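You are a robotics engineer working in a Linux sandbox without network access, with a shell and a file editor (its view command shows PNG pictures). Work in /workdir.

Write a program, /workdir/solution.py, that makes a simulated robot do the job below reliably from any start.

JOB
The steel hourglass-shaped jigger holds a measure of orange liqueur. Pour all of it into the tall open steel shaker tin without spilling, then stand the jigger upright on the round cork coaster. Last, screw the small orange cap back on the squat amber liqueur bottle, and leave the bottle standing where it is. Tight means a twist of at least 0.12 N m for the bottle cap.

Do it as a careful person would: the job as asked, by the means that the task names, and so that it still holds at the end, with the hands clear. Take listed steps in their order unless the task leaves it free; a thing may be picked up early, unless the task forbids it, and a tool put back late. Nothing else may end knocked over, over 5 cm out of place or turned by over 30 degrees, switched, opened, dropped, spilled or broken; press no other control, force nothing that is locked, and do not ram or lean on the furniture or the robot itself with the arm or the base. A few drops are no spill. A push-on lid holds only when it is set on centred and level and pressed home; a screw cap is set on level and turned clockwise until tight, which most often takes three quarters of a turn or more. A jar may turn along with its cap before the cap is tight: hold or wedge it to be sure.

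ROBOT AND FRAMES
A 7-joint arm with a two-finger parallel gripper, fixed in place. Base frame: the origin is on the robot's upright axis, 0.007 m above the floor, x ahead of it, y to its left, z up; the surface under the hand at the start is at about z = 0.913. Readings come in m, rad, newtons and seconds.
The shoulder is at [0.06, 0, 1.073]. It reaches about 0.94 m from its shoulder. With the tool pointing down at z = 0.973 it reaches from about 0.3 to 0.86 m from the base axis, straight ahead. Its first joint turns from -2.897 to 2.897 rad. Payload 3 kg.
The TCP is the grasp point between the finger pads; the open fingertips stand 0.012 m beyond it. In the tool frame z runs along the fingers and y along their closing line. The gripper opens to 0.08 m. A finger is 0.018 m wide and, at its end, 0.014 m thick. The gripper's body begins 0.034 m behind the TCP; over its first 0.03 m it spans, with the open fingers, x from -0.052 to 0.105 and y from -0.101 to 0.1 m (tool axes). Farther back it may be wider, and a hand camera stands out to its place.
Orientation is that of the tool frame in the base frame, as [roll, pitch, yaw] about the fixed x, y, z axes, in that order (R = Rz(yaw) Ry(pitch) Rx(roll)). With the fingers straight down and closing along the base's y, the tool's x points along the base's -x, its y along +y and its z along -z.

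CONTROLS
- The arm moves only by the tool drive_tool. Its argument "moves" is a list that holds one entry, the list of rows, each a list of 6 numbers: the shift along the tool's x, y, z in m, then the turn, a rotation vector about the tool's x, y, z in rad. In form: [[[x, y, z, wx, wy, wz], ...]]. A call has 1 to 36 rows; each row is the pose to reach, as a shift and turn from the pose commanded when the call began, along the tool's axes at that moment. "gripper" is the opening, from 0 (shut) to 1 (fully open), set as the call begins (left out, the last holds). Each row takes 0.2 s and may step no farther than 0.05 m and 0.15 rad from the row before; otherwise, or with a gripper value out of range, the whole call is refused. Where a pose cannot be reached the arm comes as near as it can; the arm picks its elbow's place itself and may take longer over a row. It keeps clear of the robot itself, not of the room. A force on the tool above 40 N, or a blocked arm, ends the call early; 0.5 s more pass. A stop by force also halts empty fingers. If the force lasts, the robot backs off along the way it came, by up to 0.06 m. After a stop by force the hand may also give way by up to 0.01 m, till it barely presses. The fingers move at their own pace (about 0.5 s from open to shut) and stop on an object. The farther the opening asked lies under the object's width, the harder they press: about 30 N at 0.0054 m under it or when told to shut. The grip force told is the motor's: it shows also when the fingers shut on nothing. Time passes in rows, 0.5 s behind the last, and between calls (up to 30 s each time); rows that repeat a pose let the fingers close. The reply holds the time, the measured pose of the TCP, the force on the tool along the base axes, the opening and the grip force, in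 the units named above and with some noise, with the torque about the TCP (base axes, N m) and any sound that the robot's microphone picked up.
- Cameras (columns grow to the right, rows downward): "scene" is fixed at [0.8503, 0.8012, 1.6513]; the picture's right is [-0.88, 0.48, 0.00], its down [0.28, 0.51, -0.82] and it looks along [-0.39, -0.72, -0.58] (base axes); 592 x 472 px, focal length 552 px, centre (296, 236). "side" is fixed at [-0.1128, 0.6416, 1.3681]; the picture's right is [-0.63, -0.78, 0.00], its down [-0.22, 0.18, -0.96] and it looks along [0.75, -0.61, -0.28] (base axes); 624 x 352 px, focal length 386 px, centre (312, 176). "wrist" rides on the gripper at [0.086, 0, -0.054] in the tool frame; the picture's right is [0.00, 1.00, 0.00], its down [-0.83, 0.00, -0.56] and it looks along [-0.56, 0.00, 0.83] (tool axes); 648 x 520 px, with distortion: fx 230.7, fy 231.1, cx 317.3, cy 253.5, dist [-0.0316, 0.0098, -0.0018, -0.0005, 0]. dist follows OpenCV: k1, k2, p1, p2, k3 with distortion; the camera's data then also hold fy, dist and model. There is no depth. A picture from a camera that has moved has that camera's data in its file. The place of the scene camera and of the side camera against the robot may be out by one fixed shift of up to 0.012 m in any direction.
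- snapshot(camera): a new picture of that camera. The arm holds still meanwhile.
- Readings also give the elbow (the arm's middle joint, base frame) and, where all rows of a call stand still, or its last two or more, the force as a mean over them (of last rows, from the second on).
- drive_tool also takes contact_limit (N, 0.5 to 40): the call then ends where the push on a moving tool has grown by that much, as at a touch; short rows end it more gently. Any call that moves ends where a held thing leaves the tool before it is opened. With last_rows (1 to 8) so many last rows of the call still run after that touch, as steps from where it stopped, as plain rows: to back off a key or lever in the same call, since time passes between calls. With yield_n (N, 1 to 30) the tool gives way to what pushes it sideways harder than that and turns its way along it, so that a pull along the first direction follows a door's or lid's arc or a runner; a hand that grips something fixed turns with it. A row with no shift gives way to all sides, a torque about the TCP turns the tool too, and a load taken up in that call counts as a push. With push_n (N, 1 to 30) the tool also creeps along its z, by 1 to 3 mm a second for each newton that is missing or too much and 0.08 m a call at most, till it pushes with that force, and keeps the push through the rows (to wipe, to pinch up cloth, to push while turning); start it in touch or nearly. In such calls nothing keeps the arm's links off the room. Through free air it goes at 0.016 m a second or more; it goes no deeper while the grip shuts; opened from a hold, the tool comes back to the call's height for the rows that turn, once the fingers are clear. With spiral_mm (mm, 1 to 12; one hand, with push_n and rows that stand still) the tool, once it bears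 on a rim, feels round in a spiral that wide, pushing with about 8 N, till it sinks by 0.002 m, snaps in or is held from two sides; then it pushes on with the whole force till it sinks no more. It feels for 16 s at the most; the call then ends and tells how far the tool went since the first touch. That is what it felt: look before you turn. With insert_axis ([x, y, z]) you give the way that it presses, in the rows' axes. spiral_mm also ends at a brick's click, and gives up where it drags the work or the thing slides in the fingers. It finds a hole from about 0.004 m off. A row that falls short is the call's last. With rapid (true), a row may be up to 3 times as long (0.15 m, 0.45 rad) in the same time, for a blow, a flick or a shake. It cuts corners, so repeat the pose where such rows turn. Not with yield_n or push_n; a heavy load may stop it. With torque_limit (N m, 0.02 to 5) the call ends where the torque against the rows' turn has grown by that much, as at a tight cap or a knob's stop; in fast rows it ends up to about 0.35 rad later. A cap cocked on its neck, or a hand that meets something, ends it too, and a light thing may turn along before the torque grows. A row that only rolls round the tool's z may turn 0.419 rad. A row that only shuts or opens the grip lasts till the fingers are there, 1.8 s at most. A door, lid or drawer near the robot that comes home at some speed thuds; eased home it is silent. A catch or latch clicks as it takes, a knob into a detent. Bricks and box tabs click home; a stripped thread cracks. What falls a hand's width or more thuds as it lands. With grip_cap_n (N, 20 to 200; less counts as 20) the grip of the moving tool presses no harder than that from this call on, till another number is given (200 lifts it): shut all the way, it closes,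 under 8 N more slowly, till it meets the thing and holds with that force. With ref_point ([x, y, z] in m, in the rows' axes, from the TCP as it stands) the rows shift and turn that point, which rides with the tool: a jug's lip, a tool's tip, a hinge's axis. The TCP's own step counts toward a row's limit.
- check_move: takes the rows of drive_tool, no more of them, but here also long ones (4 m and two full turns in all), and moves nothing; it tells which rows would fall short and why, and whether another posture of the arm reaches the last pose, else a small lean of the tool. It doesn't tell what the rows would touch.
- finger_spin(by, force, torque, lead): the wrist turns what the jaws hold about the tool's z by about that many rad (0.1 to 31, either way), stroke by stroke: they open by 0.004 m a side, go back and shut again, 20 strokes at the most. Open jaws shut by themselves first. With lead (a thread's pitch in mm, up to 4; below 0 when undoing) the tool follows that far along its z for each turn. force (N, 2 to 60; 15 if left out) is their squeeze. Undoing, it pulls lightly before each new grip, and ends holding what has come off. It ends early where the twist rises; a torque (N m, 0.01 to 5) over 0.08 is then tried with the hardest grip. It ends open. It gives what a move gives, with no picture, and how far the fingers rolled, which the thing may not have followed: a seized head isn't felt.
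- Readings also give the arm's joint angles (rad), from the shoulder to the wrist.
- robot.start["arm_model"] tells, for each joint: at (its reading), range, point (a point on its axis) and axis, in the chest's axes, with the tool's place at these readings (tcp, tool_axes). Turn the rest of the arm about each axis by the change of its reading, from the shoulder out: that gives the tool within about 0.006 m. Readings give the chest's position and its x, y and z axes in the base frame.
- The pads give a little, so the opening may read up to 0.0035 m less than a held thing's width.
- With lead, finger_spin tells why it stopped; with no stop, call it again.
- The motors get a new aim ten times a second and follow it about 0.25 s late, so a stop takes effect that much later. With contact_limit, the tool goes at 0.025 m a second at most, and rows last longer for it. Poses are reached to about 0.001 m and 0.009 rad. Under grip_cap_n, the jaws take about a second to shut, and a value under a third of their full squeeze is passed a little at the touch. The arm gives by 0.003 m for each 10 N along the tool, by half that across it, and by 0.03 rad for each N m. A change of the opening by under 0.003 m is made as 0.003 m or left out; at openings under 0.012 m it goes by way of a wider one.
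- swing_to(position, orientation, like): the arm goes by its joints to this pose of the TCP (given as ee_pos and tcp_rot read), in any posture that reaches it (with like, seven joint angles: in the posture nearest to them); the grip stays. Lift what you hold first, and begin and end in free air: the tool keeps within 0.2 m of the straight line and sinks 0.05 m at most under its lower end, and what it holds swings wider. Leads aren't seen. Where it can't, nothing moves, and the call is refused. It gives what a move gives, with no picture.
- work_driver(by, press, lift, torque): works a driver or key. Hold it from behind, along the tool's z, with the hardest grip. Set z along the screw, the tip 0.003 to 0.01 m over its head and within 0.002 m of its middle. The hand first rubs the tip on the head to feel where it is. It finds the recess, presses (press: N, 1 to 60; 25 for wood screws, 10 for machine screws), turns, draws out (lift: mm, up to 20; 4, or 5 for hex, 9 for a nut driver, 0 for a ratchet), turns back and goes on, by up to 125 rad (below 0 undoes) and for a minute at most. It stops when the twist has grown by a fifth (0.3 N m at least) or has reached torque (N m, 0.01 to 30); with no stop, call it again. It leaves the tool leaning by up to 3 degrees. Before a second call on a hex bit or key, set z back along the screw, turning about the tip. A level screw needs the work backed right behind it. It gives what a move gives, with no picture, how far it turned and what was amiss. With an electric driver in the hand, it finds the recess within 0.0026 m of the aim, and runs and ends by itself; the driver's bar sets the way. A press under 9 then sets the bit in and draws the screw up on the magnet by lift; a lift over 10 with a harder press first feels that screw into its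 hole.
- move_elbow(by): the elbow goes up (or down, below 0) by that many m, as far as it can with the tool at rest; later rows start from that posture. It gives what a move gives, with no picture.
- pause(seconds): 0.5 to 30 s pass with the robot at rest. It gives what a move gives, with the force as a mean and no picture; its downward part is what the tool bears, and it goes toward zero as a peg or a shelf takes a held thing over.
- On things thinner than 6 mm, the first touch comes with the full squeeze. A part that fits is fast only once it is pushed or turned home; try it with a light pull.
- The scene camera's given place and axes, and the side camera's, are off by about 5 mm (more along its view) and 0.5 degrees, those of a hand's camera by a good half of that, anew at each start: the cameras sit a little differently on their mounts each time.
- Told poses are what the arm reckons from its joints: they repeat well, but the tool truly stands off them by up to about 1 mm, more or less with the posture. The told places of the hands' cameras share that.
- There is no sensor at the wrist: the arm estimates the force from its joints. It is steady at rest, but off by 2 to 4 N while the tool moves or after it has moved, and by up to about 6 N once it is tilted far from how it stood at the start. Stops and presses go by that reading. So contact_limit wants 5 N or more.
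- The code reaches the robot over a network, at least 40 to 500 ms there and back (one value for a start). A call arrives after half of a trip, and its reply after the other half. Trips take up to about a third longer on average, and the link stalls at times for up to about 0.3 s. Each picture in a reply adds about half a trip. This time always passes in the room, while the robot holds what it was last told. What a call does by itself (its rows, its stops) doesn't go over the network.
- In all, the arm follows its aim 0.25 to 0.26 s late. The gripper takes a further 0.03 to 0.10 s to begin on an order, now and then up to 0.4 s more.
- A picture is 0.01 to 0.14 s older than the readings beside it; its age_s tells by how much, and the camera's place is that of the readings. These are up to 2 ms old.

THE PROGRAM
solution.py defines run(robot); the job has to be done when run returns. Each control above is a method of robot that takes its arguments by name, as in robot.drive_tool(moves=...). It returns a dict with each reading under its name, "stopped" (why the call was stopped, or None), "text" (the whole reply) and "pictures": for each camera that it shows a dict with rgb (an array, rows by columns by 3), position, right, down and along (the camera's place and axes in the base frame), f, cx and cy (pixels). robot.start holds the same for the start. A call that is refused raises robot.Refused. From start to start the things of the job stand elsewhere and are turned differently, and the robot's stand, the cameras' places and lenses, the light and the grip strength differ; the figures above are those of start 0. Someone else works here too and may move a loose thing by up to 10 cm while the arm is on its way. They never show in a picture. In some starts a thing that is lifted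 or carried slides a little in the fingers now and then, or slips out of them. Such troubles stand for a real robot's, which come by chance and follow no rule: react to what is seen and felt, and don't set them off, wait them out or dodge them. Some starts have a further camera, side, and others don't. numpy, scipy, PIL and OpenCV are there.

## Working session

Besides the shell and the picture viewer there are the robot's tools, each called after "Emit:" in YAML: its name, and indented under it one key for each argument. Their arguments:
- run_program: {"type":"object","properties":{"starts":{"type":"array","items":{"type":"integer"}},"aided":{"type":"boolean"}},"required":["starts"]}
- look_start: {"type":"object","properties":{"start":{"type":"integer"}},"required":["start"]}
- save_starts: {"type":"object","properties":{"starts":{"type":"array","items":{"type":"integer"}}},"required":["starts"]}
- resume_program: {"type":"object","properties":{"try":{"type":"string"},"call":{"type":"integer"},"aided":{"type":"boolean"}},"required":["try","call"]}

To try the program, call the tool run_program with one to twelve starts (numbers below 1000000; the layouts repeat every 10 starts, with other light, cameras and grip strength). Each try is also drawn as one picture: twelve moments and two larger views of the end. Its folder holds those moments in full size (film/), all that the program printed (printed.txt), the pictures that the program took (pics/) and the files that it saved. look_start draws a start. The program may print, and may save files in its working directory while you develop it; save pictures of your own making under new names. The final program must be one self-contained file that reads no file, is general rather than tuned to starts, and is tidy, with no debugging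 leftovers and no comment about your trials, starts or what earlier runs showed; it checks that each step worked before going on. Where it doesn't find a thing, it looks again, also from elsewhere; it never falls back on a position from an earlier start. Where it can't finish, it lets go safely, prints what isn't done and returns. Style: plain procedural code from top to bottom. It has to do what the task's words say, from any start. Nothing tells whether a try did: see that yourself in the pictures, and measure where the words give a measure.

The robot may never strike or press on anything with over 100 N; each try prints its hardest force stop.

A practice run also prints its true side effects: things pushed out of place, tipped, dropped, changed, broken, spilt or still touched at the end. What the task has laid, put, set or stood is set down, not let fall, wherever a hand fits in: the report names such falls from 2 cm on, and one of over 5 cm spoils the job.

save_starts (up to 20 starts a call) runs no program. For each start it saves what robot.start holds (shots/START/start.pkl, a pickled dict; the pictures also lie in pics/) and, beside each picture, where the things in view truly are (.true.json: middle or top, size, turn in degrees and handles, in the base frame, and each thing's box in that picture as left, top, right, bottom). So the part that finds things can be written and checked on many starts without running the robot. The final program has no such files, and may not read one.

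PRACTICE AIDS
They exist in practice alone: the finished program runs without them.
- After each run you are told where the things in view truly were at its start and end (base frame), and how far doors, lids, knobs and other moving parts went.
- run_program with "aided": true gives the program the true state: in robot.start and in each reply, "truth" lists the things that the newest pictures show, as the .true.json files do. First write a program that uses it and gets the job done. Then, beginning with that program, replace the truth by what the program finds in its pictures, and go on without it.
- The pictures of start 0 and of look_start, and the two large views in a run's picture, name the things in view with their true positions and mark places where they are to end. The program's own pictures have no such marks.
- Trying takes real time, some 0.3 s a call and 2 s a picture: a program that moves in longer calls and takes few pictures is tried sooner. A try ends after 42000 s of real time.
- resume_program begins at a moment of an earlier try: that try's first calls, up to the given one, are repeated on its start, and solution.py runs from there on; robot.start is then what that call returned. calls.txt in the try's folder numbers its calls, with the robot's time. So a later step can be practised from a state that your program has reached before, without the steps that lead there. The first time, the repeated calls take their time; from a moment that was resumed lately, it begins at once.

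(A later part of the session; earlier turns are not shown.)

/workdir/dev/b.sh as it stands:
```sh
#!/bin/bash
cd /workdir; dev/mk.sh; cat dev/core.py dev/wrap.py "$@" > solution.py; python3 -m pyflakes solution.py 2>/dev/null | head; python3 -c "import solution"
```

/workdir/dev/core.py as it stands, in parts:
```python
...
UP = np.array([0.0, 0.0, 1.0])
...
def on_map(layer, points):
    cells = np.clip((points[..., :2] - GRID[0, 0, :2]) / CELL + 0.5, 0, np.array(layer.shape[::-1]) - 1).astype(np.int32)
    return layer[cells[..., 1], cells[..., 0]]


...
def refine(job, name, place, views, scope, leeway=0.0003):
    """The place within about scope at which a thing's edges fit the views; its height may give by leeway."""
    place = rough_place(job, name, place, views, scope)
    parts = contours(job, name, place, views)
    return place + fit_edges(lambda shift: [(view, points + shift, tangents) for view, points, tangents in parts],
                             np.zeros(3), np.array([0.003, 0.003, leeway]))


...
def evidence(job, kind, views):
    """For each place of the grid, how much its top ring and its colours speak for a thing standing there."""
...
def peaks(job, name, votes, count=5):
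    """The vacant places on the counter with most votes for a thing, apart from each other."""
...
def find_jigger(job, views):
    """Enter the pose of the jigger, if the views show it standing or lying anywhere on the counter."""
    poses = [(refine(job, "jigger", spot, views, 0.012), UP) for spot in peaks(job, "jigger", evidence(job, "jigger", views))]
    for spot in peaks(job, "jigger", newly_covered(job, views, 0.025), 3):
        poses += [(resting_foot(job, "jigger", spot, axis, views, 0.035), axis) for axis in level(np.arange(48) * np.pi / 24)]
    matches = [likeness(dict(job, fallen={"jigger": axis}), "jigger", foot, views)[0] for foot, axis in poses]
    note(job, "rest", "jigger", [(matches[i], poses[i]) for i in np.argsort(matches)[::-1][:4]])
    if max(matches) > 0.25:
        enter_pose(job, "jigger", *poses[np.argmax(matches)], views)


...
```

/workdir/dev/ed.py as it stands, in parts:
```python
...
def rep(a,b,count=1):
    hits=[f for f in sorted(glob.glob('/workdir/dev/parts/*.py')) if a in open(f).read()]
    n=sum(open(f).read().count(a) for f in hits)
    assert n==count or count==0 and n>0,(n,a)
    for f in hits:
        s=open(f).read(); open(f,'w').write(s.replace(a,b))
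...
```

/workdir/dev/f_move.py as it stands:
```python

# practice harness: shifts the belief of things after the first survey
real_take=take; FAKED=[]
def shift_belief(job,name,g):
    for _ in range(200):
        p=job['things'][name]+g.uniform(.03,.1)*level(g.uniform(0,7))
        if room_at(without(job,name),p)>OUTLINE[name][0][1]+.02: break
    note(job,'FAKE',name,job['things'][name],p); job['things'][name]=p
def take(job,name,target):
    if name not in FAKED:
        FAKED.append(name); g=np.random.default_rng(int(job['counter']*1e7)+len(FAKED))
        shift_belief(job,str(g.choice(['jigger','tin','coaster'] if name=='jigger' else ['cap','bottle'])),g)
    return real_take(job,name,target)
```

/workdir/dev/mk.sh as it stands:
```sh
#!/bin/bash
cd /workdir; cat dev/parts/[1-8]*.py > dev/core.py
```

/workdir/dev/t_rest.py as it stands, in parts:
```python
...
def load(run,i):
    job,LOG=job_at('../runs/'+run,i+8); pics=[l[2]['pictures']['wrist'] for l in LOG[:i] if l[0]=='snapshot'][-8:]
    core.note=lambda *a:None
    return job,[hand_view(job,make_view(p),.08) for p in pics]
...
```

View /workdir/runs/031_start62/film.png

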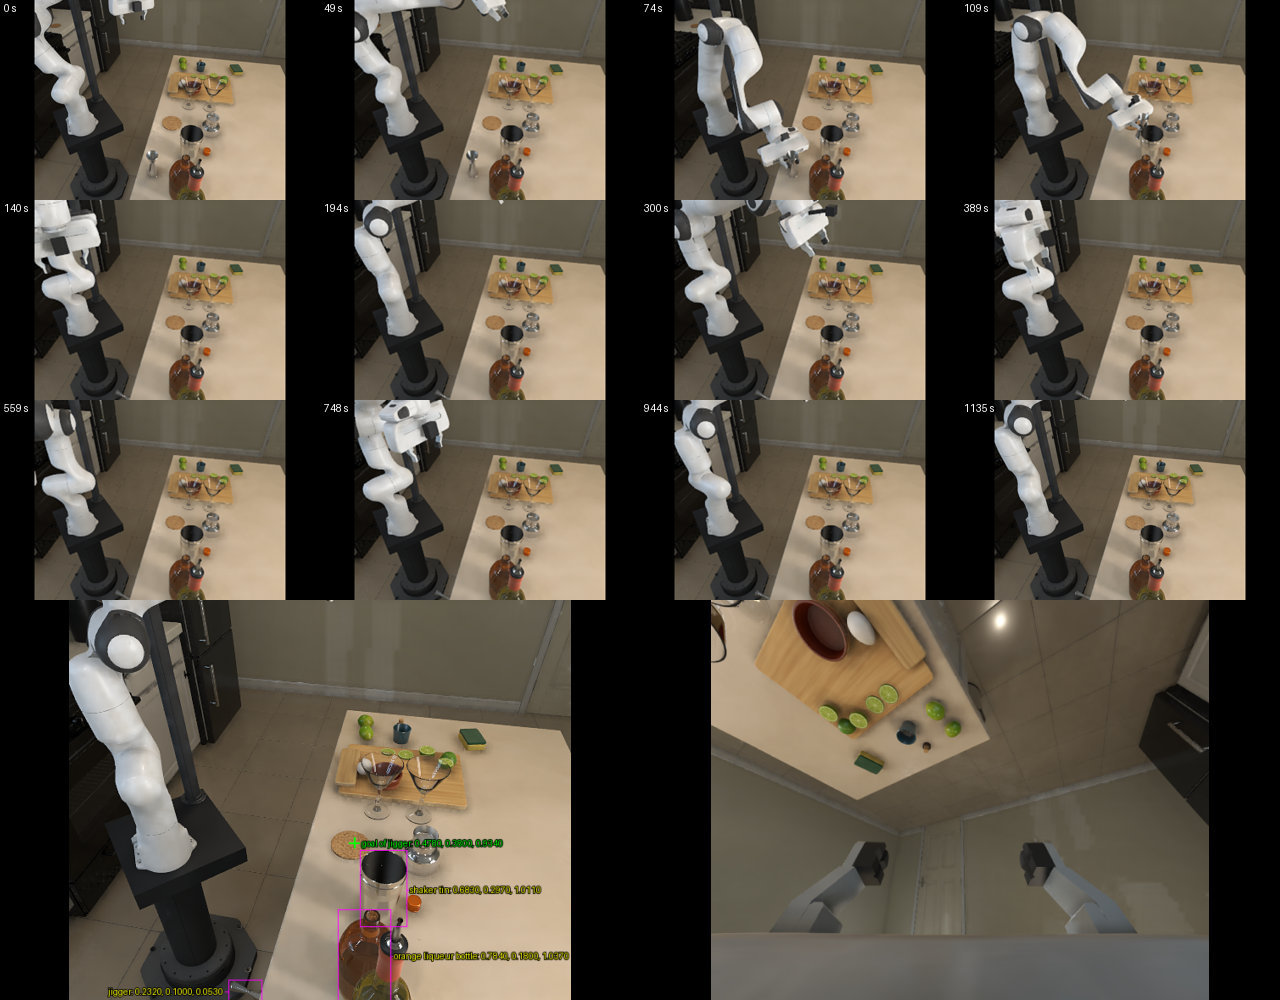

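View /workdir/runs/031_start65/film.png

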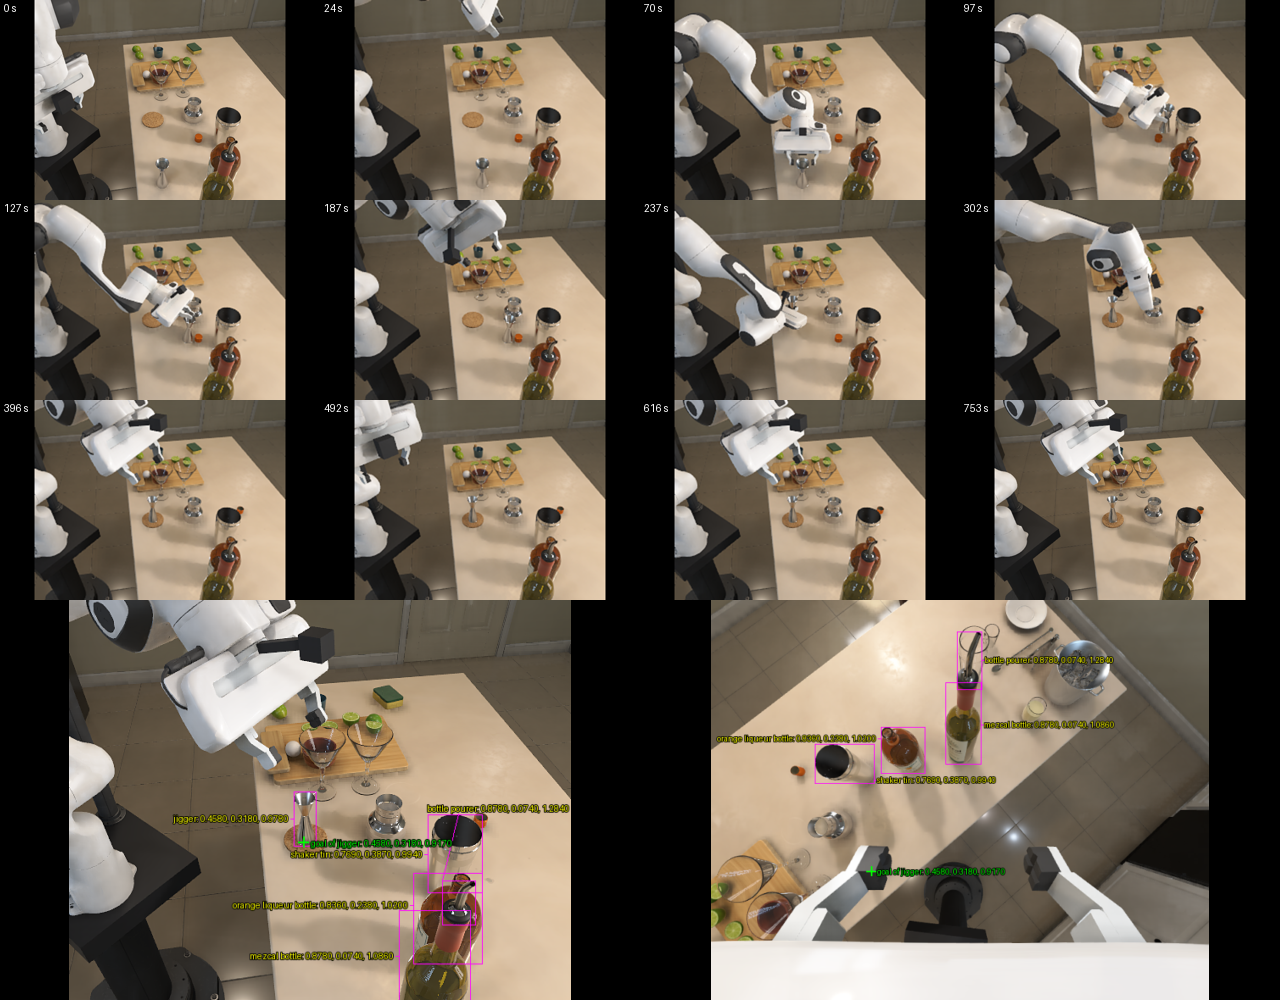

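```bash
cd /workdir && grep -E "DROPPED|TROUBLE|rest cap|grip" runs/031_start65/notes.txt | cut -c1-200 | head -30; cat dev/why.sh; cat dev/t_why.py; cat dev/ed.py
```

```text
19 t=25 grip jigger 4.08 6.23 0.10 [ 0.0714  0.1445  0.4257  2.3254 -1.9065  1.25   -0.6671] 
19 t=25 grip jigger 4.17 5.60 0.22 [ 0.5403  0.2582  0.0003  2.094  -1.4913  1.3368 -0.8114] 
19 t=25 grip jigger 4.24 5.77 0.22 [ 1.363   0.3913 -0.9055  2.1041 -1.292   1.0934 -0.8496] 
60 t=124 DROPPED [0.6427 0.3215 1.0547] 
60 t=124 TROUBLE practice drop 
83 t=158 rest cap ((0.90 [0. 0. 1.] [0.684  0.3465 0.923 ]) (0.52 [0.5   0.866 0.   ] [0.663 0.35  0.923]) (-0.0021 [ 0.6428 -0.766   0.    ] [0.908 0.217 0.923]) (0.54 [-0.5    0.866  0.   ] [0.068 0
83 t=158 grip jigger 1.18 6.18 0.22 [-0.587   0.5017  0.8393  1.9563  1.2161  1.0688  0.914 ] 
83 t=158 grip jigger 1.20 6.16 0.22 [ 0.4963  0.3903 -0.405   1.9404  1.5762  1.4597  0.8557] 
83 t=158 grip jigger 1.27 6.15 0.22 [-0.4666  0.3491  0.7023  2.0698  1.4739  1.0313  0.8271] 
125 t=247 grip cap 3.61 7.36 1.95 [-0.2113  0.4966  0.7235  1.8047 -0.0502  0.7008 -0.8423] 
125 t=247 grip cap 3.63 7.83 1.95 [-0.4415  0.6475  1.0099  1.7932 -0.3668  0.7376 -0.6472] 
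125 t=247 grip cap 3.70 7.33 1.95 [ 0.3847  0.3914  0.0532  1.7914  0.3935  0.7434 -1.1163] 
159 t=304 DROPPED [0.6421 0.3027 1.1523] 
159 t=304 TROUBLE practice drop 
180 t=335 rest cap ((0.78 [-0. -0. -1.] [0.754  0.6125 0.923 ]) (0.60 [-0.866 -0.5    0.   ] [0.7365 0.602  0.923 ]) (0.42 [-0. -0. -1.] [0.768 0.63  0.923]) (0.56 [-0.5    0.866  0.   ] [0.068  0.829
180 t=335 TROUBLE there is no clear way to take the cap 
202 t=380 rest cap ((0.78 [-0. -0. -1.] [0.7505 0.6125 0.923 ]) (0.55 [-0.9848  0.1736  0.    ] [0.74  0.595 0.923]) (0.40 [-0. -0. -1.] [0.768 0.63  0.923]) (0.43 [-0.9397 -0.342   0.    ] [0.7295 0.
202 t=380 TROUBLE there is no clear way to take the cap 
224 t=424 rest cap ((0.78 [-0. -0. -1.] [0.7505 0.6125 0.923 ]) (0.54 [-0.9848  0.1736  0.    ] [0.74  0.595 0.923]) (0.56 [-0. -0. -1.] [0.761 0.63  0.923]) (0.42 [ 0.1736 -0.9848  0.    ] [0.7295 0.
224 t=424 TROUBLE there is no clear way to take the cap 
246 t=468 rest cap ((0.78 [-0. -0. -1.] [0.7505 0.6125 0.923 ]) (0.55 [-0.9848  0.1736  0.    ] [0.74  0.595 0.923]) (0.48 [-0. -0. -1.] [0.7645 0.63   0.923 ]) (0.43 [ 0.1736 -0.9848  0.    ] [0.7295
246 t=468 TROUBLE there is no clear way to take the cap 
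268 t=512 rest cap ((0.78 [-0. -0. -1.] [0.7505 0.6125 0.923 ]) (0.56 [-0.866 -0.5    0.   ] [0.733 0.602 0.923]) (0.49 [-0. -0. -1.] [0.7645 0.63   0.923 ]) (0.42 [-0.9848  0.1736  0.    ] [0.7505 0.
268 t=512 TROUBLE there is no clear way to take the cap 
290 t=557 rest cap ((0.78 [-0. -0. -1.] [0.7505 0.6125 0.923 ]) (0.55 [-0.866 -0.5    0.   ] [0.733 0.602 0.923]) (0.42 [-0. -0. -1.] [0.768 0.63  0.923]) (0.42 [-0.9848  0.1736  0.    ] [0.7505 0.591
290 t=557 TROUBLE there is no clear way to take the cap 
312 t=600 rest cap ((0.78 [-0. -0. -1.] [0.7505 0.6125 0.923 ]) (0.54 [-0.9848  0.1736  0.    ] [0.74  0.595 0.923]) (0.42 [-0. -0. -1.] [0.768 0.63  0.923]) (0.42 [-0.9397 -0.342   0.    ] [0.7295 0.
312 t=600 TROUBLE there is no clear way to take the cap 
334 t=645 rest cap ((0.78 [-0. -0. -1.] [0.7505 0.6125 0.923 ]) (0.55 [-0.9848  0.1736  0.    ] [0.74  0.595 0.923]) (0.41 [-0. -0. -1.] [0.768 0.63  0.923]) (0.43 [ 0.1736 -0.9848  0.    ] [0.7295 0.
334 t=645 TROUBLE there is no clear way to take the cap 
#!/bin/bash
# why.sh N runs... : the N notes before each trouble
n=$1; shift
for r in "$@"; do echo "== $r"; grep -v -E " (find|things|grip) |the force on the tool changed" /workdir/runs/$r/notes.txt | grep -B$n TROUBLE | cut -c1-165; done
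from data import *
from core import *
import core
name=sys.argv[1]
for run in sys.argv[2:]:
    LOG,NOTES=pickle.load(open('../runs/'+run+'/log.pkl','rb'))
    k=max(j for j,l in enumerate(LOG) if l[3] and name in l[3]['things']); job=job_at('../runs/'+run,k)[0]
    later, axis = without(job, name), axis_of(job, name); print(run, job['things'][name], job['things']['strainer'], [ (round(float(a[2]),1),round(float(a[3]),1)) for i,a in NOTES if a[0]=='grip' and i>k-25])
    sides = np.arange(42) * np.pi / 21 if abs(axis[2]) > 0.5 else np.linspace(-0.2, 0.2, 7)
    side, lean, wrist = choices(sides, LEANS, WRISTS)
    for pitch in grip_pitches(name, axis, 'counter'):
        rot = frame_along(axis) @ hand(side, pitch); pos = grip_point(job, name, rot)
        gripping, slack = postures_for(job, pos, rot, lean, wrist); c=clearance(later,gripping,OPEN)
        cost, ready = path_cost(later, gripping, *between(pos, rot, stand_off(pos, rot), rot, 6), OPEN, target="coaster")
        cen,rad=hand_balls(pos,rot,OPEN); g=np.min([gap_to(later,n,cen,rad) for n in later['things']]+[(cen[:,:-6,2]-rad[:-6]).min(1)-job['counter']+.008],0)
        if g.max()>-.01: print(' %.2f reach %d clear %d both %d path %d bestgap(reach) %.3f'%(pitch,(slack>.05).sum(),(g>.003).sum(),((slack>.05)&(c>.003)).sum(),np.isfinite(cost).sum(),np.max(np.where(slack>.05,c,-1))))
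import glob
def rep(a,b,count=1):
    hits=[f for f in sorted(glob.glob('/workdir/dev/parts/*.py')) if a in open(f).read()]
    n=sum(open(f).read().count(a) for f in hits)
    assert n==count or count==0 and n>0,(n,a)
    for f in hits:
        s=open(f).read(); open(f,'w').write(s.replace(a,b))
def fn(name,new):
    import re
    for f in sorted(glob.glob('/workdir/dev/parts/*.py')):
        s=open(f).read(); m=re.search(r'^def '+name+r'\(.*?(?=\n\n\n|\n?\Z)',s,re.S|re.M)
        if m:
            open(f,'w').write(s[:m.start()]+new.strip('\n')+s[m.end():] if new.strip() else s[:m.start()-3]+s[m.end():]); return
    raise KeyError(name)
```

```bash
cd /workdir && dev/why.sh 7 031_start73 031_start76 | cut -c1-170
```

```text
== 031_start73
52 t=106 watch tin [0.8553 0.2926 0.9169] 0.80 0.95 50.80 TRUE [0.853, 0.293, 1.002] 0
52 t=106 shift tin [0.8551 0.2926 0.9169] [ 0.0019  0.0003 -0.0005] [0. 0. 1.] TRUE [0.853, 0.293, 1.002] 0
56 t=122 hold jigger [-0.0735  0.      0.0112] [ 0.9957  0.     -0.0927] 0.40 0.40 0.32 0.0182 TRUE [0.774, 0.297, 1.043] 2
57 t=122 hold jigger [-0.0735  0.      0.0112] [ 0.9957  0.     -0.0927] 0.40 0.40 0.31 0.0182 TRUE [0.774, 0.297, 1.043] 3
57 t=122 carry coaster 13.92 ([0.6302 0.237  1.083 ] [0.493  0.2062 1.079 ] [0.4559 0.1503 1.2159] [0.4631 0.2134 1.0231]) 
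59 t=130 hold jigger [-0.0736  0.      0.0113] [ 0.9957  0.     -0.0927] 0.45 0.45 0.36 0.0182 TRUE [0.633, 0.236, 1.071] 2
62 t=137 DROPPED [0.6075 0.23   1.0816] 
62 t=137 TROUBLE practice drop 
--
103 t=227 shift jigger [0.6136 0.1618 0.9426] [-0.0002 -0.     -0.0002] [ 0.0284 -0.9996  0.    ] TRUE [0.615, 0.1, 0.941] 91
105 t=229 watch jigger [0.6136 0.1618 0.9425] 0.50 0.50 121.00 TRUE [0.615, 0.1, 0.941] 91
108 t=234 hold jigger [-0.0714  0.      0.0192] [ 0.9775  0.     -0.2111] 0.39 0.10 0.27 0.0182 TRUE [0.615, 0.1, 0.941] 91
110 t=237 hold jigger [-0.0726  0.      0.0163] [ 0.9851  0.     -0.1719] 0.42 0.39 0.29 0.0182 TRUE [0.616, 0.1, 0.97] 91
110 t=237 watch coaster [0.4674 0.2142 0.9178] 0.71 0.94 62.00 TRUE [0.468, 0.213, 0.922] 0
110 t=237 carry coaster 6.81 ([0.6268 0.1509 1.0218] [0.5526 0.2097 1.0699] [0.4728 0.2036 1.0491] [0.4702 0.2111 1.0227]) 
111 t=237 STOPPED stopped in row 6: the held thing left the tool; the commanded pose is now the measured one 
111 t=241 TROUBLE stopped in row 6: the held thing left the tool 
--
198 t=415 watch cap [0.6749 0.2913 0.9184] 0.76 0.56 113.00 TRUE [0.676, 0.291, 0.93] 0
198 t=415 shift cap [0.6756 0.2911 0.9187] [ 0.     -0.0002  0.0003] [0. 0. 1.] TRUE [0.676, 0.291, 0.93] 0
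200 t=417 watch cap [0.6753 0.2913 0.9186] 0.79 0.70 113.00 TRUE [0.676, 0.291, 0.93] 0
203 t=421 hold cap [-0.0008 -0.0004  0.0178] [ 0.016   0.     -0.9999] 0.62 0.57 0.62 0.0311 TRUE [0.676, 0.292, 0.931] 0
205 t=424 hold cap [-0.001  -0.0001  0.0179] [ 0.026   0.     -0.9997] 0.64 0.58 0.64 0.0311 TRUE [0.676, 0.292, 0.961] 0
205 t=424 carry bottle 3.41 ([0.6996 0.0695 1.1238] [ 0.7156 -0.0124  1.197 ] [ 0.7361 -0.0578  1.1882]) 
208 t=432 DROPPED [0.6817 0.243  1.001 ] 
208 t=432 TROUBLE practice drop 
== 031_start76
53 t=105 shift tin [0.7725 0.4748 0.9161] [-0.0005 -0.     -0.0006] [0. 0. 1.] TRUE [0.773, 0.473, 1.0] 0
58 t=122 hold jigger [-0.0729 -0.0001  0.0062] [ 0.9966  0.     -0.0826] 0.36 0.34 0.27 0.018 TRUE [0.759, 0.396, 1.049] 1
59 t=122 hold jigger [-0.0729 -0.0001  0.0062] [ 0.9966  0.     -0.0826] 0.36 0.34 0.27 0.018 TRUE [0.759, 0.396, 1.049] 1
59 t=122 carry coaster 7.02 ([0.6248 0.2991 1.0386] [0.4929 0.3527 1.0205]) 
61 t=129 hold jigger [-0.0731 -0.0001  0.0062] [ 0.9966  0.     -0.0826] 0.41 0.36 0.32 0.018 TRUE [0.625, 0.3, 1.027] 1
61 t=129 watch coaster [0.4938 0.3538 0.9162] 0.65 0.97 48.25 TRUE [0.494, 0.353, 0.92] 0
64 t=141 DROPPED [0.5168 0.3434 1.024 ] 
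64 t=141 TROUBLE practice drop 
--
66 t=144 carry coaster 7.88 ([0.6034 0.2936 1.0447] [0.5968 0.2757 1.0227] [0.4928 0.3527 1.0205]) 
68 t=149 hold jigger [-0.0748  0.0004  0.0097] [ 0.9904  0.     -0.1383] 0.0977 -0.0138 0.0745 0.0198 TRUE [0.595, 0.273, 1.013] 7
68 t=149 watch coaster [0.4938 0.3538 0.9162] 0.57 0.97 34.06 TRUE [0.494, 0.353, 0.92] 0
70 t=152 hold jigger [-0.0731  0.0004  0.0121] [ 0.9833  0.     -0.1817] 0.097 0.0053 0.0687 0.0196 TRUE [0.589, 0.256, 0.991] 8
70 t=152 watch coaster [0.4936 0.3538 0.9161] 0.63 0.97 43.65 TRUE [0.494, 0.353, 0.92] 0
72 t=156 hold jigger [-0.0721 -0.0001  0.0122] [ 0.9884  0.     -0.1521] 0.0616 -0.0045 0.0629 0.0196 TRUE [0.485, 0.333, 0.989] 7
72 t=156 shift coaster [0.4937 0.3538 0.9161] [ 0.0008  0.0003 -0.    ] [0. 0. 1.] TRUE [0.494, 0.353, 0.92] 0
73 t=158 TROUBLE the jigger is not in the fingers 
--
165 t=334 shift cap [0.7063 0.3874 0.9176] [-0.0001  0.0001  0.    ] [0. 0. 1.] TRUE [0.707, 0.387, 0.929] 0
167 t=335 watch cap [0.7062 0.3876 0.9175] 0.76 0.95 113.00 TRUE [0.707, 0.387, 0.929] 0
170 t=340 hold cap [ 0.0034 -0.0004  0.018 ] [-0.2094  0.     -0.9778] 0.60 0.59 0.60 0.0308 TRUE [0.707, 0.387, 0.929] 0
172 t=342 hold cap [0.0027 0.0001 0.0183] [-0.2173  0.     -0.9761] 0.61 0.60 0.61 0.0308 TRUE [0.706, 0.387, 0.959] 0
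172 t=342 carry bottle 3.88 ([0.6627 0.24   1.0918] [0.764  0.0783 1.2061] [0.7685 0.0415 1.1872]) 
174 t=348 hold cap [ 0.0025 -0.0001  0.0184] [-0.1702  0.     -0.9854] 0.59 0.55 0.59 0.0308 TRUE [0.663, 0.24, 1.085] 1
175 t=348 STOPPED stopped in row 6: the held thing left the tool; the commanded pose is now the measured one 
175 t=350 TROUBLE stopped in row 6: the held thing left the tool 
--
220 t=430 hold cap [-0.0045  0.     -0.0043] [0.4759 0.     0.8795] 0.60 0.48 0.60 0.0312 TRUE [0.716, 0.405, 0.929] 180
222 t=433 hold cap [-0.0054  0.0004 -0.004 ] [0.4759 0.     0.8795] 0.62 0.60 0.62 0.0312 TRUE [0.717, 0.405, 0.959] 180
222 t=433 carry counter 10.44 ([0.7146 0.3407 0.9743] [0.684  0.2178 0.9627]) 
224 t=436 hold cap [-0.0063  0.0006 -0.0033] [0.4759 0.     0.8795] 0.65 0.58 0.65 0.0312 TRUE [0.715, 0.34, 0.968] 172
226 t=442 hold cap [-0.0062  0.0003 -0.0033] [0.4759 0.     0.8795] 0.65 0.64 0.65 0.0312 TRUE [0.684, 0.212, 0.963] 106
228 t=444 hold cap [-0.0063  0.0004 -0.0033] [0.4759 0.     0.8795] 0.62 0.62 0.62 0.0312 TRUE [0.684, 0.211, 0.946] 107
230 t=450 touched [-0.0002  0.0002 -0.0018] 
236 t=459 TROUBLE the cap was awkward to take and has been put down anew 
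```

```bash
cd /workdir/dev && cat > p.py <<'EOF'
from ed import *
rep('''    poses = [(refine(job, "jigger", spot, views, 0.012), UP) for spot in peaks(job, "jigger", evidence(job, "jigger", views))]
''','''    spots = peaks(job, "jigger", evidence(job, "jigger", views) * (job["clutter"] > 0))
    poses = [(refine(job, "jigger", spot, views, 0.012), UP) for spot in spots]
''')
EOF
python3 p.py; ./b.sh dev/f_move.py
cat > t_cl.py <<'EOF'
import pickle,numpy as np
from core import *
LOG,NOTES=pickle.load(open('../runs/031_start62/log.pkl','rb'))
st=[l[3] for l in LOG if l[3]][-1]
for p in [(0.098,0.734),(0.11,0.72),(0.085,0.688),(0.279,0.532)]:
    print(p,on_map(st['clutter'],np.array(p)),on_map(st['edge'],np.array(p)),on_map(st['bare'],np.array(p)))
EOF
python3 t_cl.py
```

```text
(0.098, 0.734) 0.0 0.10394469683442248 0.0
(0.11, 0.72) 0.009899494936611667 0.1015 0.7272727272727273
(0.085, 0.688) 0.02733587386567329 0.06192132104533946 0.9090909090909091
(0.279, 0.532) 0.0 0.08414570696119915 0.0
```

Emit:
run_program:
  starts: [70,77,71,74,84,88]
  aided: true

```text
start 70: the program ran to its end; ended at 846 s after 553 calls; force stops 0; side effects: none; picture: runs/032_start70/film.png
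truly, at the start (base frame, m): jigger middle [0.756, 0.281, 0.984], turned -111.0 degrees; shaker tin middle [0.602, 0.198, 1.006], turned 163.0 degrees; coaster top [0.427, 0.254, 0.929], turned 160.0 degrees; orange liqueur bottle middle [0.747, -0.028, 1.032], turned -75.0 degrees
truly, at the end (base frame, m): jigger middle [0.427, 0.252, 0.99], turned 13.0 degrees; shaker tin middle [0.602, 0.198, 1.006], turned 163.0 degrees; coaster top [0.427, 0.254, 0.929], turned 160.0 degrees; orange liqueur bottle middle [0.746, -0.027, 1.032], turned -74.0 degrees; bottle pourer middle [0.865, 0.039, 1.296], turned -135.0 degrees; bottle cap middle [0.746, -0.027, 1.133], turned -102.0 degrees
Trouble: the coaster is not where it was.
Trouble: the coaster has to be looked for with an empty hand.
Trouble: the bottle has moved.
Done.

start 77: the program ran to its end; ended at 815 s after 468 calls; force stops 2, the hardest at 50 N; side effects: lime glass was pushed out of place; picture: runs/032_start77/film.png
truly, at the start (base frame, m): jigger middle [0.36, 0.468, 0.985], turned 94.0 degrees; shaker tin middle [0.689, 0.241, 1.007], turned 43.0 degrees; coaster top [0.407, 0.604, 0.93], turned -94.0 degrees; orange liqueur bottle middle [0.378, 0.294, 1.033], turned 65.0 degrees
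truly, at the end (base frame, m): jigger middle [0.406, 0.603, 0.991], turned 152.0 degrees; shaker tin middle [0.689, 0.241, 1.007], turned 43.0 degrees; coaster top [0.407, 0.604, 0.93], turned -94.0 degrees; orange liqueur bottle middle [0.378, 0.294, 1.033], turned 65.0 degrees; bottle pourer middle [0.524, 0.161, 1.297], turned -178.0 degrees; ice cube middle [0.504, -0.246, 1.013], turned 94.0 degrees; ice cube middle [0.463, -0.262, 1.013], turned 143.0 degrees
Trouble: the coaster has moved.
Trouble: the bottle is not where it was.
Trouble: stopped in row 3: the force on the tool passed its limit at 50 N (the readings are from after the stop).
Trouble: stopped in row 3: the force on the tool passed its limit at 50 N (the readings are from after the stop).
Trouble: the bottle has to be looked for with an empty hand.
Trouble: the hand was held up at the cap.
Trouble: the cap is not where it was.
Trouble: the hand was held up at the cap.
Trouble: the cap is not where it was.
Trouble: the hand was held up at the cap.
Trouble: the cap is not where it was.
Trouble: the hand was held up at the cap.
Not done: the cap is not tight on the bottle.

start 71: the program ran to its end; ended at 820 s after 517 calls; force stops 0; side effects: none; picture: runs/032_start71/film.png
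truly, at the start (base frame, m): jigger middle [0.308, 0.548, 0.987], turned -10.0 degrees; shaker tin middle [0.632, 0.456, 1.009], turned -160.0 degrees; coaster top [0.267, 0.701, 0.932], turned 139.0 degrees; orange liqueur bottle middle [0.315, 0.27, 1.035], turned -162.0 degrees; bottle pourer middle [0.442, 0.314, 1.299], turned -178.0 degrees; pint glass middle [0.634, 0.119, 1.001], turned 92.0 degrees; mezcal bottle middle [0.442, 0.314, 1.101], turned -178.0 degrees; ice cube middle [0.441, -0.096, 1.015], turned 28.0 degrees; ice cube middle [0.401, -0.076, 1.015], turned 106.0 degrees; ice cube middle [0.438, -0.095, 0.991], turned 53.0 degrees; ice cube middle [0.403, -0.121, 1.015], turned 121.0 degrees; lime juice glass middle [0.396, 0.044, 0.962], turned 92.0 degrees; ice cube middle [0.443, -0.142, 1.015], turned -33.0 degrees; ice cube middle [0.398, -0.078, 0.991], turned 72.0 degrees; ice cube middle [0.363, -0.099, 1.015], turned 153.0 degrees; ice cube middle [0.442, -0.138, 0.991], turned -31.0 degrees
truly, at the end (base frame, m): jigger middle [0.264, 0.7, 0.993], turned 28.0 degrees; shaker tin middle [0.632, 0.456, 1.009], turned -160.0 degrees; coaster top [0.267, 0.701, 0.932], turned 139.0 degrees; orange liqueur bottle middle [0.314, 0.27, 1.035], turned -164.0 degrees; bottle pourer middle [0.442, 0.314, 1.299], turned -178.0 degrees; bottle cap middle [0.314, 0.27, 1.136], turned -34.0 degrees; mezcal bottle middle [0.442, 0.314, 1.101], turned -178.0 degrees
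Trouble: the tin has moved.
Trouble: the cap has moved.
Done.

start 74: the program ran to its end; ended at 760 s after 506 calls; force stops 0; side effects: none; picture: runs/032_start74/film.png
truly, at the start (base frame, m): jigger middle [0.616, 0.257, 0.989], turned 46.0 degrees; shaker tin middle [0.894, 0.363, 1.011], turned 105.0 degrees; coaster top [0.505, 0.382, 0.934], turned -82.0 degrees; orange liqueur bottle middle [0.849, -0.023, 1.037], turned -91.0 degrees
truly, at the end (base frame, m): jigger middle [0.506, 0.382, 0.995], turned 80.0 degrees; shaker tin middle [0.894, 0.363, 1.011], turned 105.0 degrees; coaster top [0.505, 0.382, 0.934], turned -82.0 degrees; orange liqueur bottle middle [0.846, -0.023, 1.037], turned -94.0 degrees; bottle pourer middle [0.889, 0.124, 1.301], turned -133.0 degrees; bottle cap middle [0.846, -0.023, 1.137], turned -7.0 degrees
Trouble: the jigger has moved.
Trouble: the cap has moved.
Done.

start 84: the program ran to its end; ended at 689 s after 488 calls; force stops 0; side effects: none; picture: runs/032_start84/film.png
truly, at the start (base frame, m): jigger middle [0.616, 0.257, 0.988], turned 46.0 degrees; shaker tin middle [0.894, 0.363, 1.01], turned 105.0 degrees; coaster top [0.505, 0.382, 0.933], turned -82.0 degrees; orange liqueur bottle middle [0.849, -0.023, 1.036], turned -91.0 degrees; bottle pourer middle [0.889, 0.124, 1.3], turned -133.0 degrees
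truly, at the end (base frame, m): jigger middle [0.502, 0.379, 0.994], turned 86.0 degrees; shaker tin middle [0.894, 0.363, 1.01], turned 105.0 degrees; coaster top [0.505, 0.382, 0.933], turned -82.0 degrees; orange liqueur bottle middle [0.846, -0.02, 1.036], turned -91.0 degrees; bottle pourer middle [0.889, 0.124, 1.3], turned -133.0 degrees; bottle cap middle [0.846, -0.02, 1.137], turned 5.0 degrees; mezcal bottle middle [0.889, 0.124, 1.102], turned -133.0 degrees
Trouble: the tin has moved.
Trouble: the bottle has moved.
Done.

start 88: the program ran to its end; ended at 985 s after 562 calls; force stops 0; side effects: none; picture: runs/032_start88/film.png
truly, at the start (base frame, m): jigger middle [0.535, 0.398, 0.983], turned -47.0 degrees; shaker tin middle [0.785, 0.224, 1.005], turned 128.0 degrees; coaster top [0.427, 0.343, 0.928], turned -145.0 degrees; orange liqueur bottle middle [0.727, 0.049, 1.031], turned -41.0 degrees; bottle pourer middle [0.881, 0.133, 1.295], turned -129.0 degrees
truly, at the end (base frame, m): jigger middle [0.425, 0.341, 0.989], turned -54.0 degrees; shaker tin middle [0.785, 0.224, 1.005], turned 128.0 degrees; coaster top [0.427, 0.343, 0.928], turned -145.0 degrees; orange liqueur bottle middle [0.728, 0.048, 1.031], turned -39.0 degrees; bottle cap middle [0.728, 0.048, 1.131], turned 22.0 degrees; bottle pourer middle [0.881, 0.133, 1.295], turned -129.0 degrees
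Trouble: the tin is not where it was.
Trouble: the tin has to be looked for with an empty hand.
Trouble: the jigger is not where it was.
Trouble: the bottle has moved.
Done.
```

```bash
cd /workdir && grep -v -E " (find|things|grip) |the force on the tool changed" runs/032_start77/notes.txt | sed -n '/FAKE bottle/,$p' | cut -c1-230 | head -90
```

```text
103 t=186 FAKE bottle [0.3786 0.293  0.9235] [0.4238 0.3141 0.9235] 
108 t=204 watch cap [0.5788 0.4883 0.924 ] 0.69 0.96 116.00 TRUE [0.579, 0.49, 0.936] 0
110 t=206 watch cap [0.5795 0.4887 0.924 ] 0.76 0.96 115.00 TRUE [0.579, 0.49, 0.936] 0
112 t=208 watch cap [0.5793 0.4886 0.924 ] 0.76 0.96 115.00 TRUE [0.579, 0.49, 0.936] 0
114 t=211 watch cap [0.5795 0.4891 0.9239] 0.77 0.97 115.00 TRUE [0.579, 0.49, 0.936] 0
116 t=213 watch cap [0.5795 0.4892 0.9239] 0.82 0.97 115.00 TRUE [0.579, 0.49, 0.936] 0
118 t=215 watch cap [0.5798 0.4894 0.9238] 0.82 0.97 114.00 TRUE [0.579, 0.49, 0.936] 0
120 t=217 watch cap [0.5794 0.4895 0.924 ] 0.81 0.97 113.00 TRUE [0.579, 0.49, 0.936] 0
120 t=217 shift cap [0.5798 0.4897 0.9233] [ 0.0007  0.0011 -0.0008] [0. 0. 1.] TRUE [0.579, 0.49, 0.936] 0
122 t=221 watch cap [0.5798 0.4898 0.9237] 0.78 0.97 113.00 TRUE [0.579, 0.49, 0.936] 0
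122 t=221 shift cap [0.5796 0.4896 0.9239] [-0.0003 -0.0002  0.0007] [0. 0. 1.] TRUE [0.579, 0.49, 0.936] 0
124 t=224 watch cap [0.5797 0.4901 0.9239] 0.79 0.97 113.00 TRUE [0.579, 0.49, 0.936] 0
124 t=224 shift cap [0.5794 0.4896 0.9241] [-0.0002  0.      0.0002] [0. 0. 1.] TRUE [0.579, 0.49, 0.936] 0
126 t=225 watch cap [0.5795 0.49   0.924 ] 0.78 0.97 113.00 TRUE [0.579, 0.49, 0.936] 0
129 t=229 hold cap [-0.0009  0.      0.0181] [ 0.025   0.     -0.9997] 0.58 0.55 0.58 0.0312 TRUE [0.579, 0.49, 0.936] 0
131 t=232 hold cap [-0.0006  0.      0.0181] [ 0.029   0.     -0.9996] 0.62 0.60 0.62 0.0312 TRUE [0.579, 0.49, 0.966] 0
131 t=232 carry bottle 2.70 ([0.5495 0.385  1.1847] [0.4924 0.3494 1.2071] [0.4237 0.314  1.1946]) 
133 t=238 hold cap [-0.0002  0.      0.0181] [ 0.019   0.     -0.9998] 0.62 0.59 0.62 0.0312 TRUE [0.55, 0.386, 1.179] 0
133 t=238 watch bottle [0.4312 0.3194 0.9235] -0.0369 0.0346 48.00 TRUE [0.378, 0.294, 1.033] 0
133 t=238 TROUBLE the bottle is not where it was 
135 t=241 hold cap [-0.0004 -0.0001  0.0182] [ 0.015   0.     -0.9999] 0.62 0.60 0.62 0.0312 TRUE [0.55, 0.386, 1.179] 0
135 t=241 carry counter 7.27 ([0.3729 0.3001 1.2141] [ 0.3929 -0.013   1.0491] [ 0.4739 -0.0702  0.9666]) 
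137 t=247 hold cap [ 0.0001 -0.0001  0.0179] [-0.025   0.     -0.9997] 0.64 0.59 0.64 0.0312 TRUE [0.372, 0.3, 1.207] 0
139 t=253 hold cap [-0.0001  0.      0.0181] [ 0.015   0.     -0.9999] 0.62 0.59 0.62 0.0312 TRUE [0.393, -0.013, 1.043] 0
141 t=256 hold cap [0.0027 0.0001 0.0169] [-0.015   0.     -0.9999] 0.18 0.13 0.18 0.0312 TRUE [0.474, -0.07, 0.96] 0
143 t=258 STOPPED stopped in row 3: the force on the tool passed its limit at 50 N (the readings are from after the stop); the commanded pose is now the measured one 
143 t=259 TROUBLE stopped in row 3: the force on the tool passed its limit at 50 N (the readings are from after the stop) 
145 t=262 hold cap [-0.0014 -0.0004  0.0192] [ 0.0789  0.     -0.9969] 0.17 0.11 0.17 0.0312 TRUE [0.477, -0.069, 0.954] 2
145 t=262 carry counter 0.41 ([ 0.4739 -0.1122  0.9666]) 
147 t=266 hold cap [ 0.0004 -0.0003  0.0178] [-0.005  0.    -1.   ] 0.20 0.18 0.20 0.031 TRUE [0.474, -0.112, 0.96] 0
149 t=267 STOPPED stopped in row 3: the force on the tool passed its limit at 50 N (the readings are from after the stop); the commanded pose is now the measured one 
149 t=269 TROUBLE stopped in row 3: the force on the tool passed its limit at 50 N (the readings are from after the stop) 
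151 t=271 hold cap [0.0013 0.0001 0.0175] [-0.0789  0.     -0.9969] 0.14 0.11 0.14 0.031 TRUE [0.478, -0.111, 0.955] 1
151 t=271 carry counter 0.44 ([ 0.5159 -0.1122  0.9666]) 
153 t=275 hold cap [-0.0011  0.0006  0.019 ] [-0.009  0.    -1.   ] 0.26 0.19 0.26 0.031 TRUE [0.516, -0.111, 0.959] 0
155 t=276 hold cap [-0.0004  0.0006  0.0187] [-0.001  0.    -1.   ] 0.0439 0.0168 0.0439 0.031 TRUE [0.516, -0.113, 0.945] 0
157 t=281 touched [ 0.0002 -0.001   0.0002] 
163 t=290 TROUBLE the bottle has to be looked for with an empty hand 
185 t=324 gone bottle (0.0654 0.37 775.11) 
185 t=324 rest cap ((0.89 [0. 0. 1.] [ 0.516  -0.112   0.9365]) (0.13 [0. 0. 1.] [ 0.481  -0.182   0.9365]) (0.28 [-0. -1.  0.] [ 0.516  -0.4305  0.9365]) (0.34 [ 0.342  -0.9397  0.    ] [ 0.537  -0.427   0.9365]) (0.29 [-0.1736 -
191 t=346 watch cap [ 0.5163 -0.1138  0.9239] 0.73 0.89 114.00 TRUE [0.516, -0.113, 0.945] 0
193 t=348 watch cap [ 0.5169 -0.113   0.9239] 0.76 0.97 114.00 TRUE [0.516, -0.113, 0.945] 0
195 t=350 watch cap [ 0.5166 -0.1132  0.9239] 0.80 0.96 113.00 TRUE [0.516, -0.113, 0.945] 0
197 t=352 watch cap [ 0.5169 -0.113   0.9239] 0.77 0.78 113.00 TRUE [0.516, -0.113, 0.936] 0
199 t=354 watch cap [ 0.517  -0.1124  0.9238] 0.77 0.0834 113.00 TRUE [0.516, -0.113, 0.936] 0
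201 t=356 watch cap [ 0.5168 -0.114   0.924 ] 0.82 0.22 113.00 TRUE [0.516, -0.113, 0.936] 0
201 t=356 shift cap [ 0.517  -0.1131  0.9242] [0.0007 0.0004 0.0002] [0. 0. 1.] TRUE [0.516, -0.113, 0.936] 0
202 t=359 TROUBLE the hand was held up at the cap 
227 t=398 gone cap (0.81 0.96 344.00) 
227 t=398 rest cap ((0.89 [0. 0. 1.] [ 0.516  -0.112   0.9365]) (0.14 [0. 0. 1.] [ 0.481  -0.182   0.9365]) (0.29 [ 0.342  -0.9397  0.    ] [ 0.537  -0.4305  0.9365]) (0.27 [-0. -1.  0.] [ 0.516  -0.4305  0.9365]) (0.24 [-0. -1.  
233 t=418 watch cap [ 0.5159 -0.1137  0.9235] 0.77 0.95 114.00 TRUE [0.516, -0.113, 0.936] 0
235 t=420 watch cap [ 0.516  -0.1135  0.9235] 0.75 0.96 114.00 TRUE [0.516, -0.113, 0.936] 0
237 t=422 watch cap [ 0.5161 -0.1137  0.9235] 0.76 0.95 114.00 TRUE [0.516, -0.113, 0.936] 0
239 t=424 watch cap [ 0.516  -0.1133  0.9235] 0.78 0.92 114.00 TRUE [0.516, -0.113, 0.936] 0
241 t=427 watch cap [ 0.5163 -0.1132  0.9233] 0.59 0.90 113.00 TRUE [0.516, -0.113, 0.936] 0
243 t=429 watch cap [ 0.516  -0.1134  0.9237] 0.42 0.47 113.00 TRUE [0.516, -0.113, 0.936] 0
243 t=429 shift cap [ 0.5161 -0.1133  0.9236] [-0.0001  0.0004  0.0001] [0. 0. 1.] TRUE [0.516, -0.113, 0.936] 0
245 t=432 watch cap [ 0.5166 -0.1138  0.9237] 0.31 0.0229 113.00 TRUE [0.516, -0.113, 0.936] 0
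245 t=432 shift cap [ 0.5159 -0.1136  0.9242] [-0.0002 -0.0003  0.0006] [0. 0. 1.] TRUE [0.516, -0.113, 0.936] 0
247 t=436 watch cap [ 0.5205 -0.1163  0.9243] 0.15 0.027 113.00 TRUE [0.516, -0.113, 0.936] 0
247 t=436 TROUBLE the cap is not where it was 
272 t=474 gone cap (0.81 0.96 344.00) 
272 t=474 rest cap ((0.90 [0. 0. 1.] [ 0.516  -0.112   0.9365]) (0.13 [-0.342   0.9397  0.    ] [ 0.481  -0.182   0.9365]) (0.28 [ 0.5   -0.866  0.   ] [ 0.5475 -0.427   0.9365]) (0.27 [-0. -1.  0.] [ 0.5195 -0.4305  0.9365]) (0.2
278 t=495 watch cap [ 0.5169 -0.1135  0.9227] 0.75 0.96 114.00 TRUE [0.516, -0.113, 0.936] 0
280 t=497 watch cap [ 0.5163 -0.1136  0.9227] 0.79 0.94 114.00 TRUE [0.516, -0.113, 0.936] 0
282 t=499 watch cap [ 0.5163 -0.1131  0.9227] 0.82 0.95 113.00 TRUE [0.516, -0.113, 0.936] 0
284 t=501 watch cap [ 0.5169 -0.1136  0.9227] 0.80 0.96 113.00 TRUE [0.516, -0.113, 0.936] 0
286 t=503 watch cap [ 0.5172 -0.1133  0.9227] 0.76 0.27 112.00 TRUE [0.516, -0.113, 0.936] 0
288 t=505 watch cap [ 0.517  -0.1146  0.9228] 0.79 0.11 113.00 TRUE [0.516, -0.113, 0.936] 0
290 t=507 watch cap [ 0.5178 -0.1144  0.9229] 0.82 0.31 113.00 TRUE [0.516, -0.113, 0.936] 0
290 t=507 shift cap [ 0.5165 -0.1138  0.9247] [ 0.     -0.0002  0.002 ] [0. 0. 1.] TRUE [0.516, -0.113, 0.936] 0
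291 t=509 TROUBLE the hand was held up at the cap 
316 t=547 gone cap (0.81 0.96 344.00) 
316 t=547 rest cap ((0.90 [0. 0. 1.] [ 0.516  -0.112   0.9365]) (0.11 [0. 0. 1.] [ 0.481  -0.182   0.9365]) (0.30 [ 0.342  -0.9397  0.    ] [ 0.537  -0.4305  0.9365]) (0.23 [-0. -1.  0.] [ 0.516  -0.4305  0.9365]) (0.21 [-0. -1.  
322 t=566 watch cap [ 0.5158 -0.1139  0.9238] 0.78 0.93 113.00 TRUE [0.516, -0.113, 0.936] 0
324 t=568 watch cap [ 0.516  -0.1143  0.9238] 0.82 0.93 114.00 TRUE [0.516, -0.113, 0.936] 0
326 t=570 watch cap [ 0.5157 -0.1143  0.9239] 0.82 0.93 113.00 TRUE [0.516, -0.113, 0.936] 0
328 t=572 watch cap [ 0.5158 -0.1143  0.9239] 0.77 0.91 114.00 TRUE [0.516, -0.113, 0.936] 0
330 t=574 watch cap [ 0.5161 -0.1133  0.9238] 0.49 0.88 113.00 TRUE [0.516, -0.113, 0.936] 0
332 t=577 watch cap [ 0.5164 -0.113   0.9236] 0.36 0.25 112.00 TRUE [0.516, -0.113, 0.936] 0
332 t=577 shift cap [ 0.5156 -0.1139  0.925 ] [-0.0009 -0.0003  0.0012] [0. 0. 1.] TRUE [0.516, -0.113, 0.936] 0
334 t=580 watch cap [ 0.5148 -0.1157  0.9249] 0.22 0.0228 112.00 TRUE [0.516, -0.113, 0.936] 0
334 t=580 TROUBLE the cap is not where it was 
359 t=621 gone cap (0.81 0.96 344.00) 
359 t=621 rest cap ((0.90 [0. 0. 1.] [ 0.516  -0.112   0.9365]) (0.13 [-0.5    0.866  0.   ] [ 0.481  -0.182   0.9365]) (0.31 [ 0.5   -0.866  0.   ] [ 0.544  -0.427   0.9365]) (0.27 [-0. -1.  0.] [ 0.5195 -0.4305  0.9365]) (0.26 [
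365 t=642 watch cap [ 0.5162 -0.1136  0.9245] 0.80 0.95 114.00 TRUE [0.516, -0.113, 0.936] 0
367 t=644 watch cap [ 0.5165 -0.1136  0.9245] 0.78 0.97 114.00 TRUE [0.516, -0.113, 0.936] 0
369 t=646 watch cap [ 0.5169 -0.1135  0.9245] 0.76 0.96 113.00 TRUE [0.516, -0.113, 0.936] 0
371 t=648 watch cap [ 0.5164 -0.1135  0.9245] 0.76 0.55 113.00 TRUE [0.516, -0.113, 0.936] 0
373 t=650 watch cap [ 0.5158 -0.1138  0.9245] 0.82 0.92 113.00 TRUE [0.516, -0.113, 0.936] 0
```

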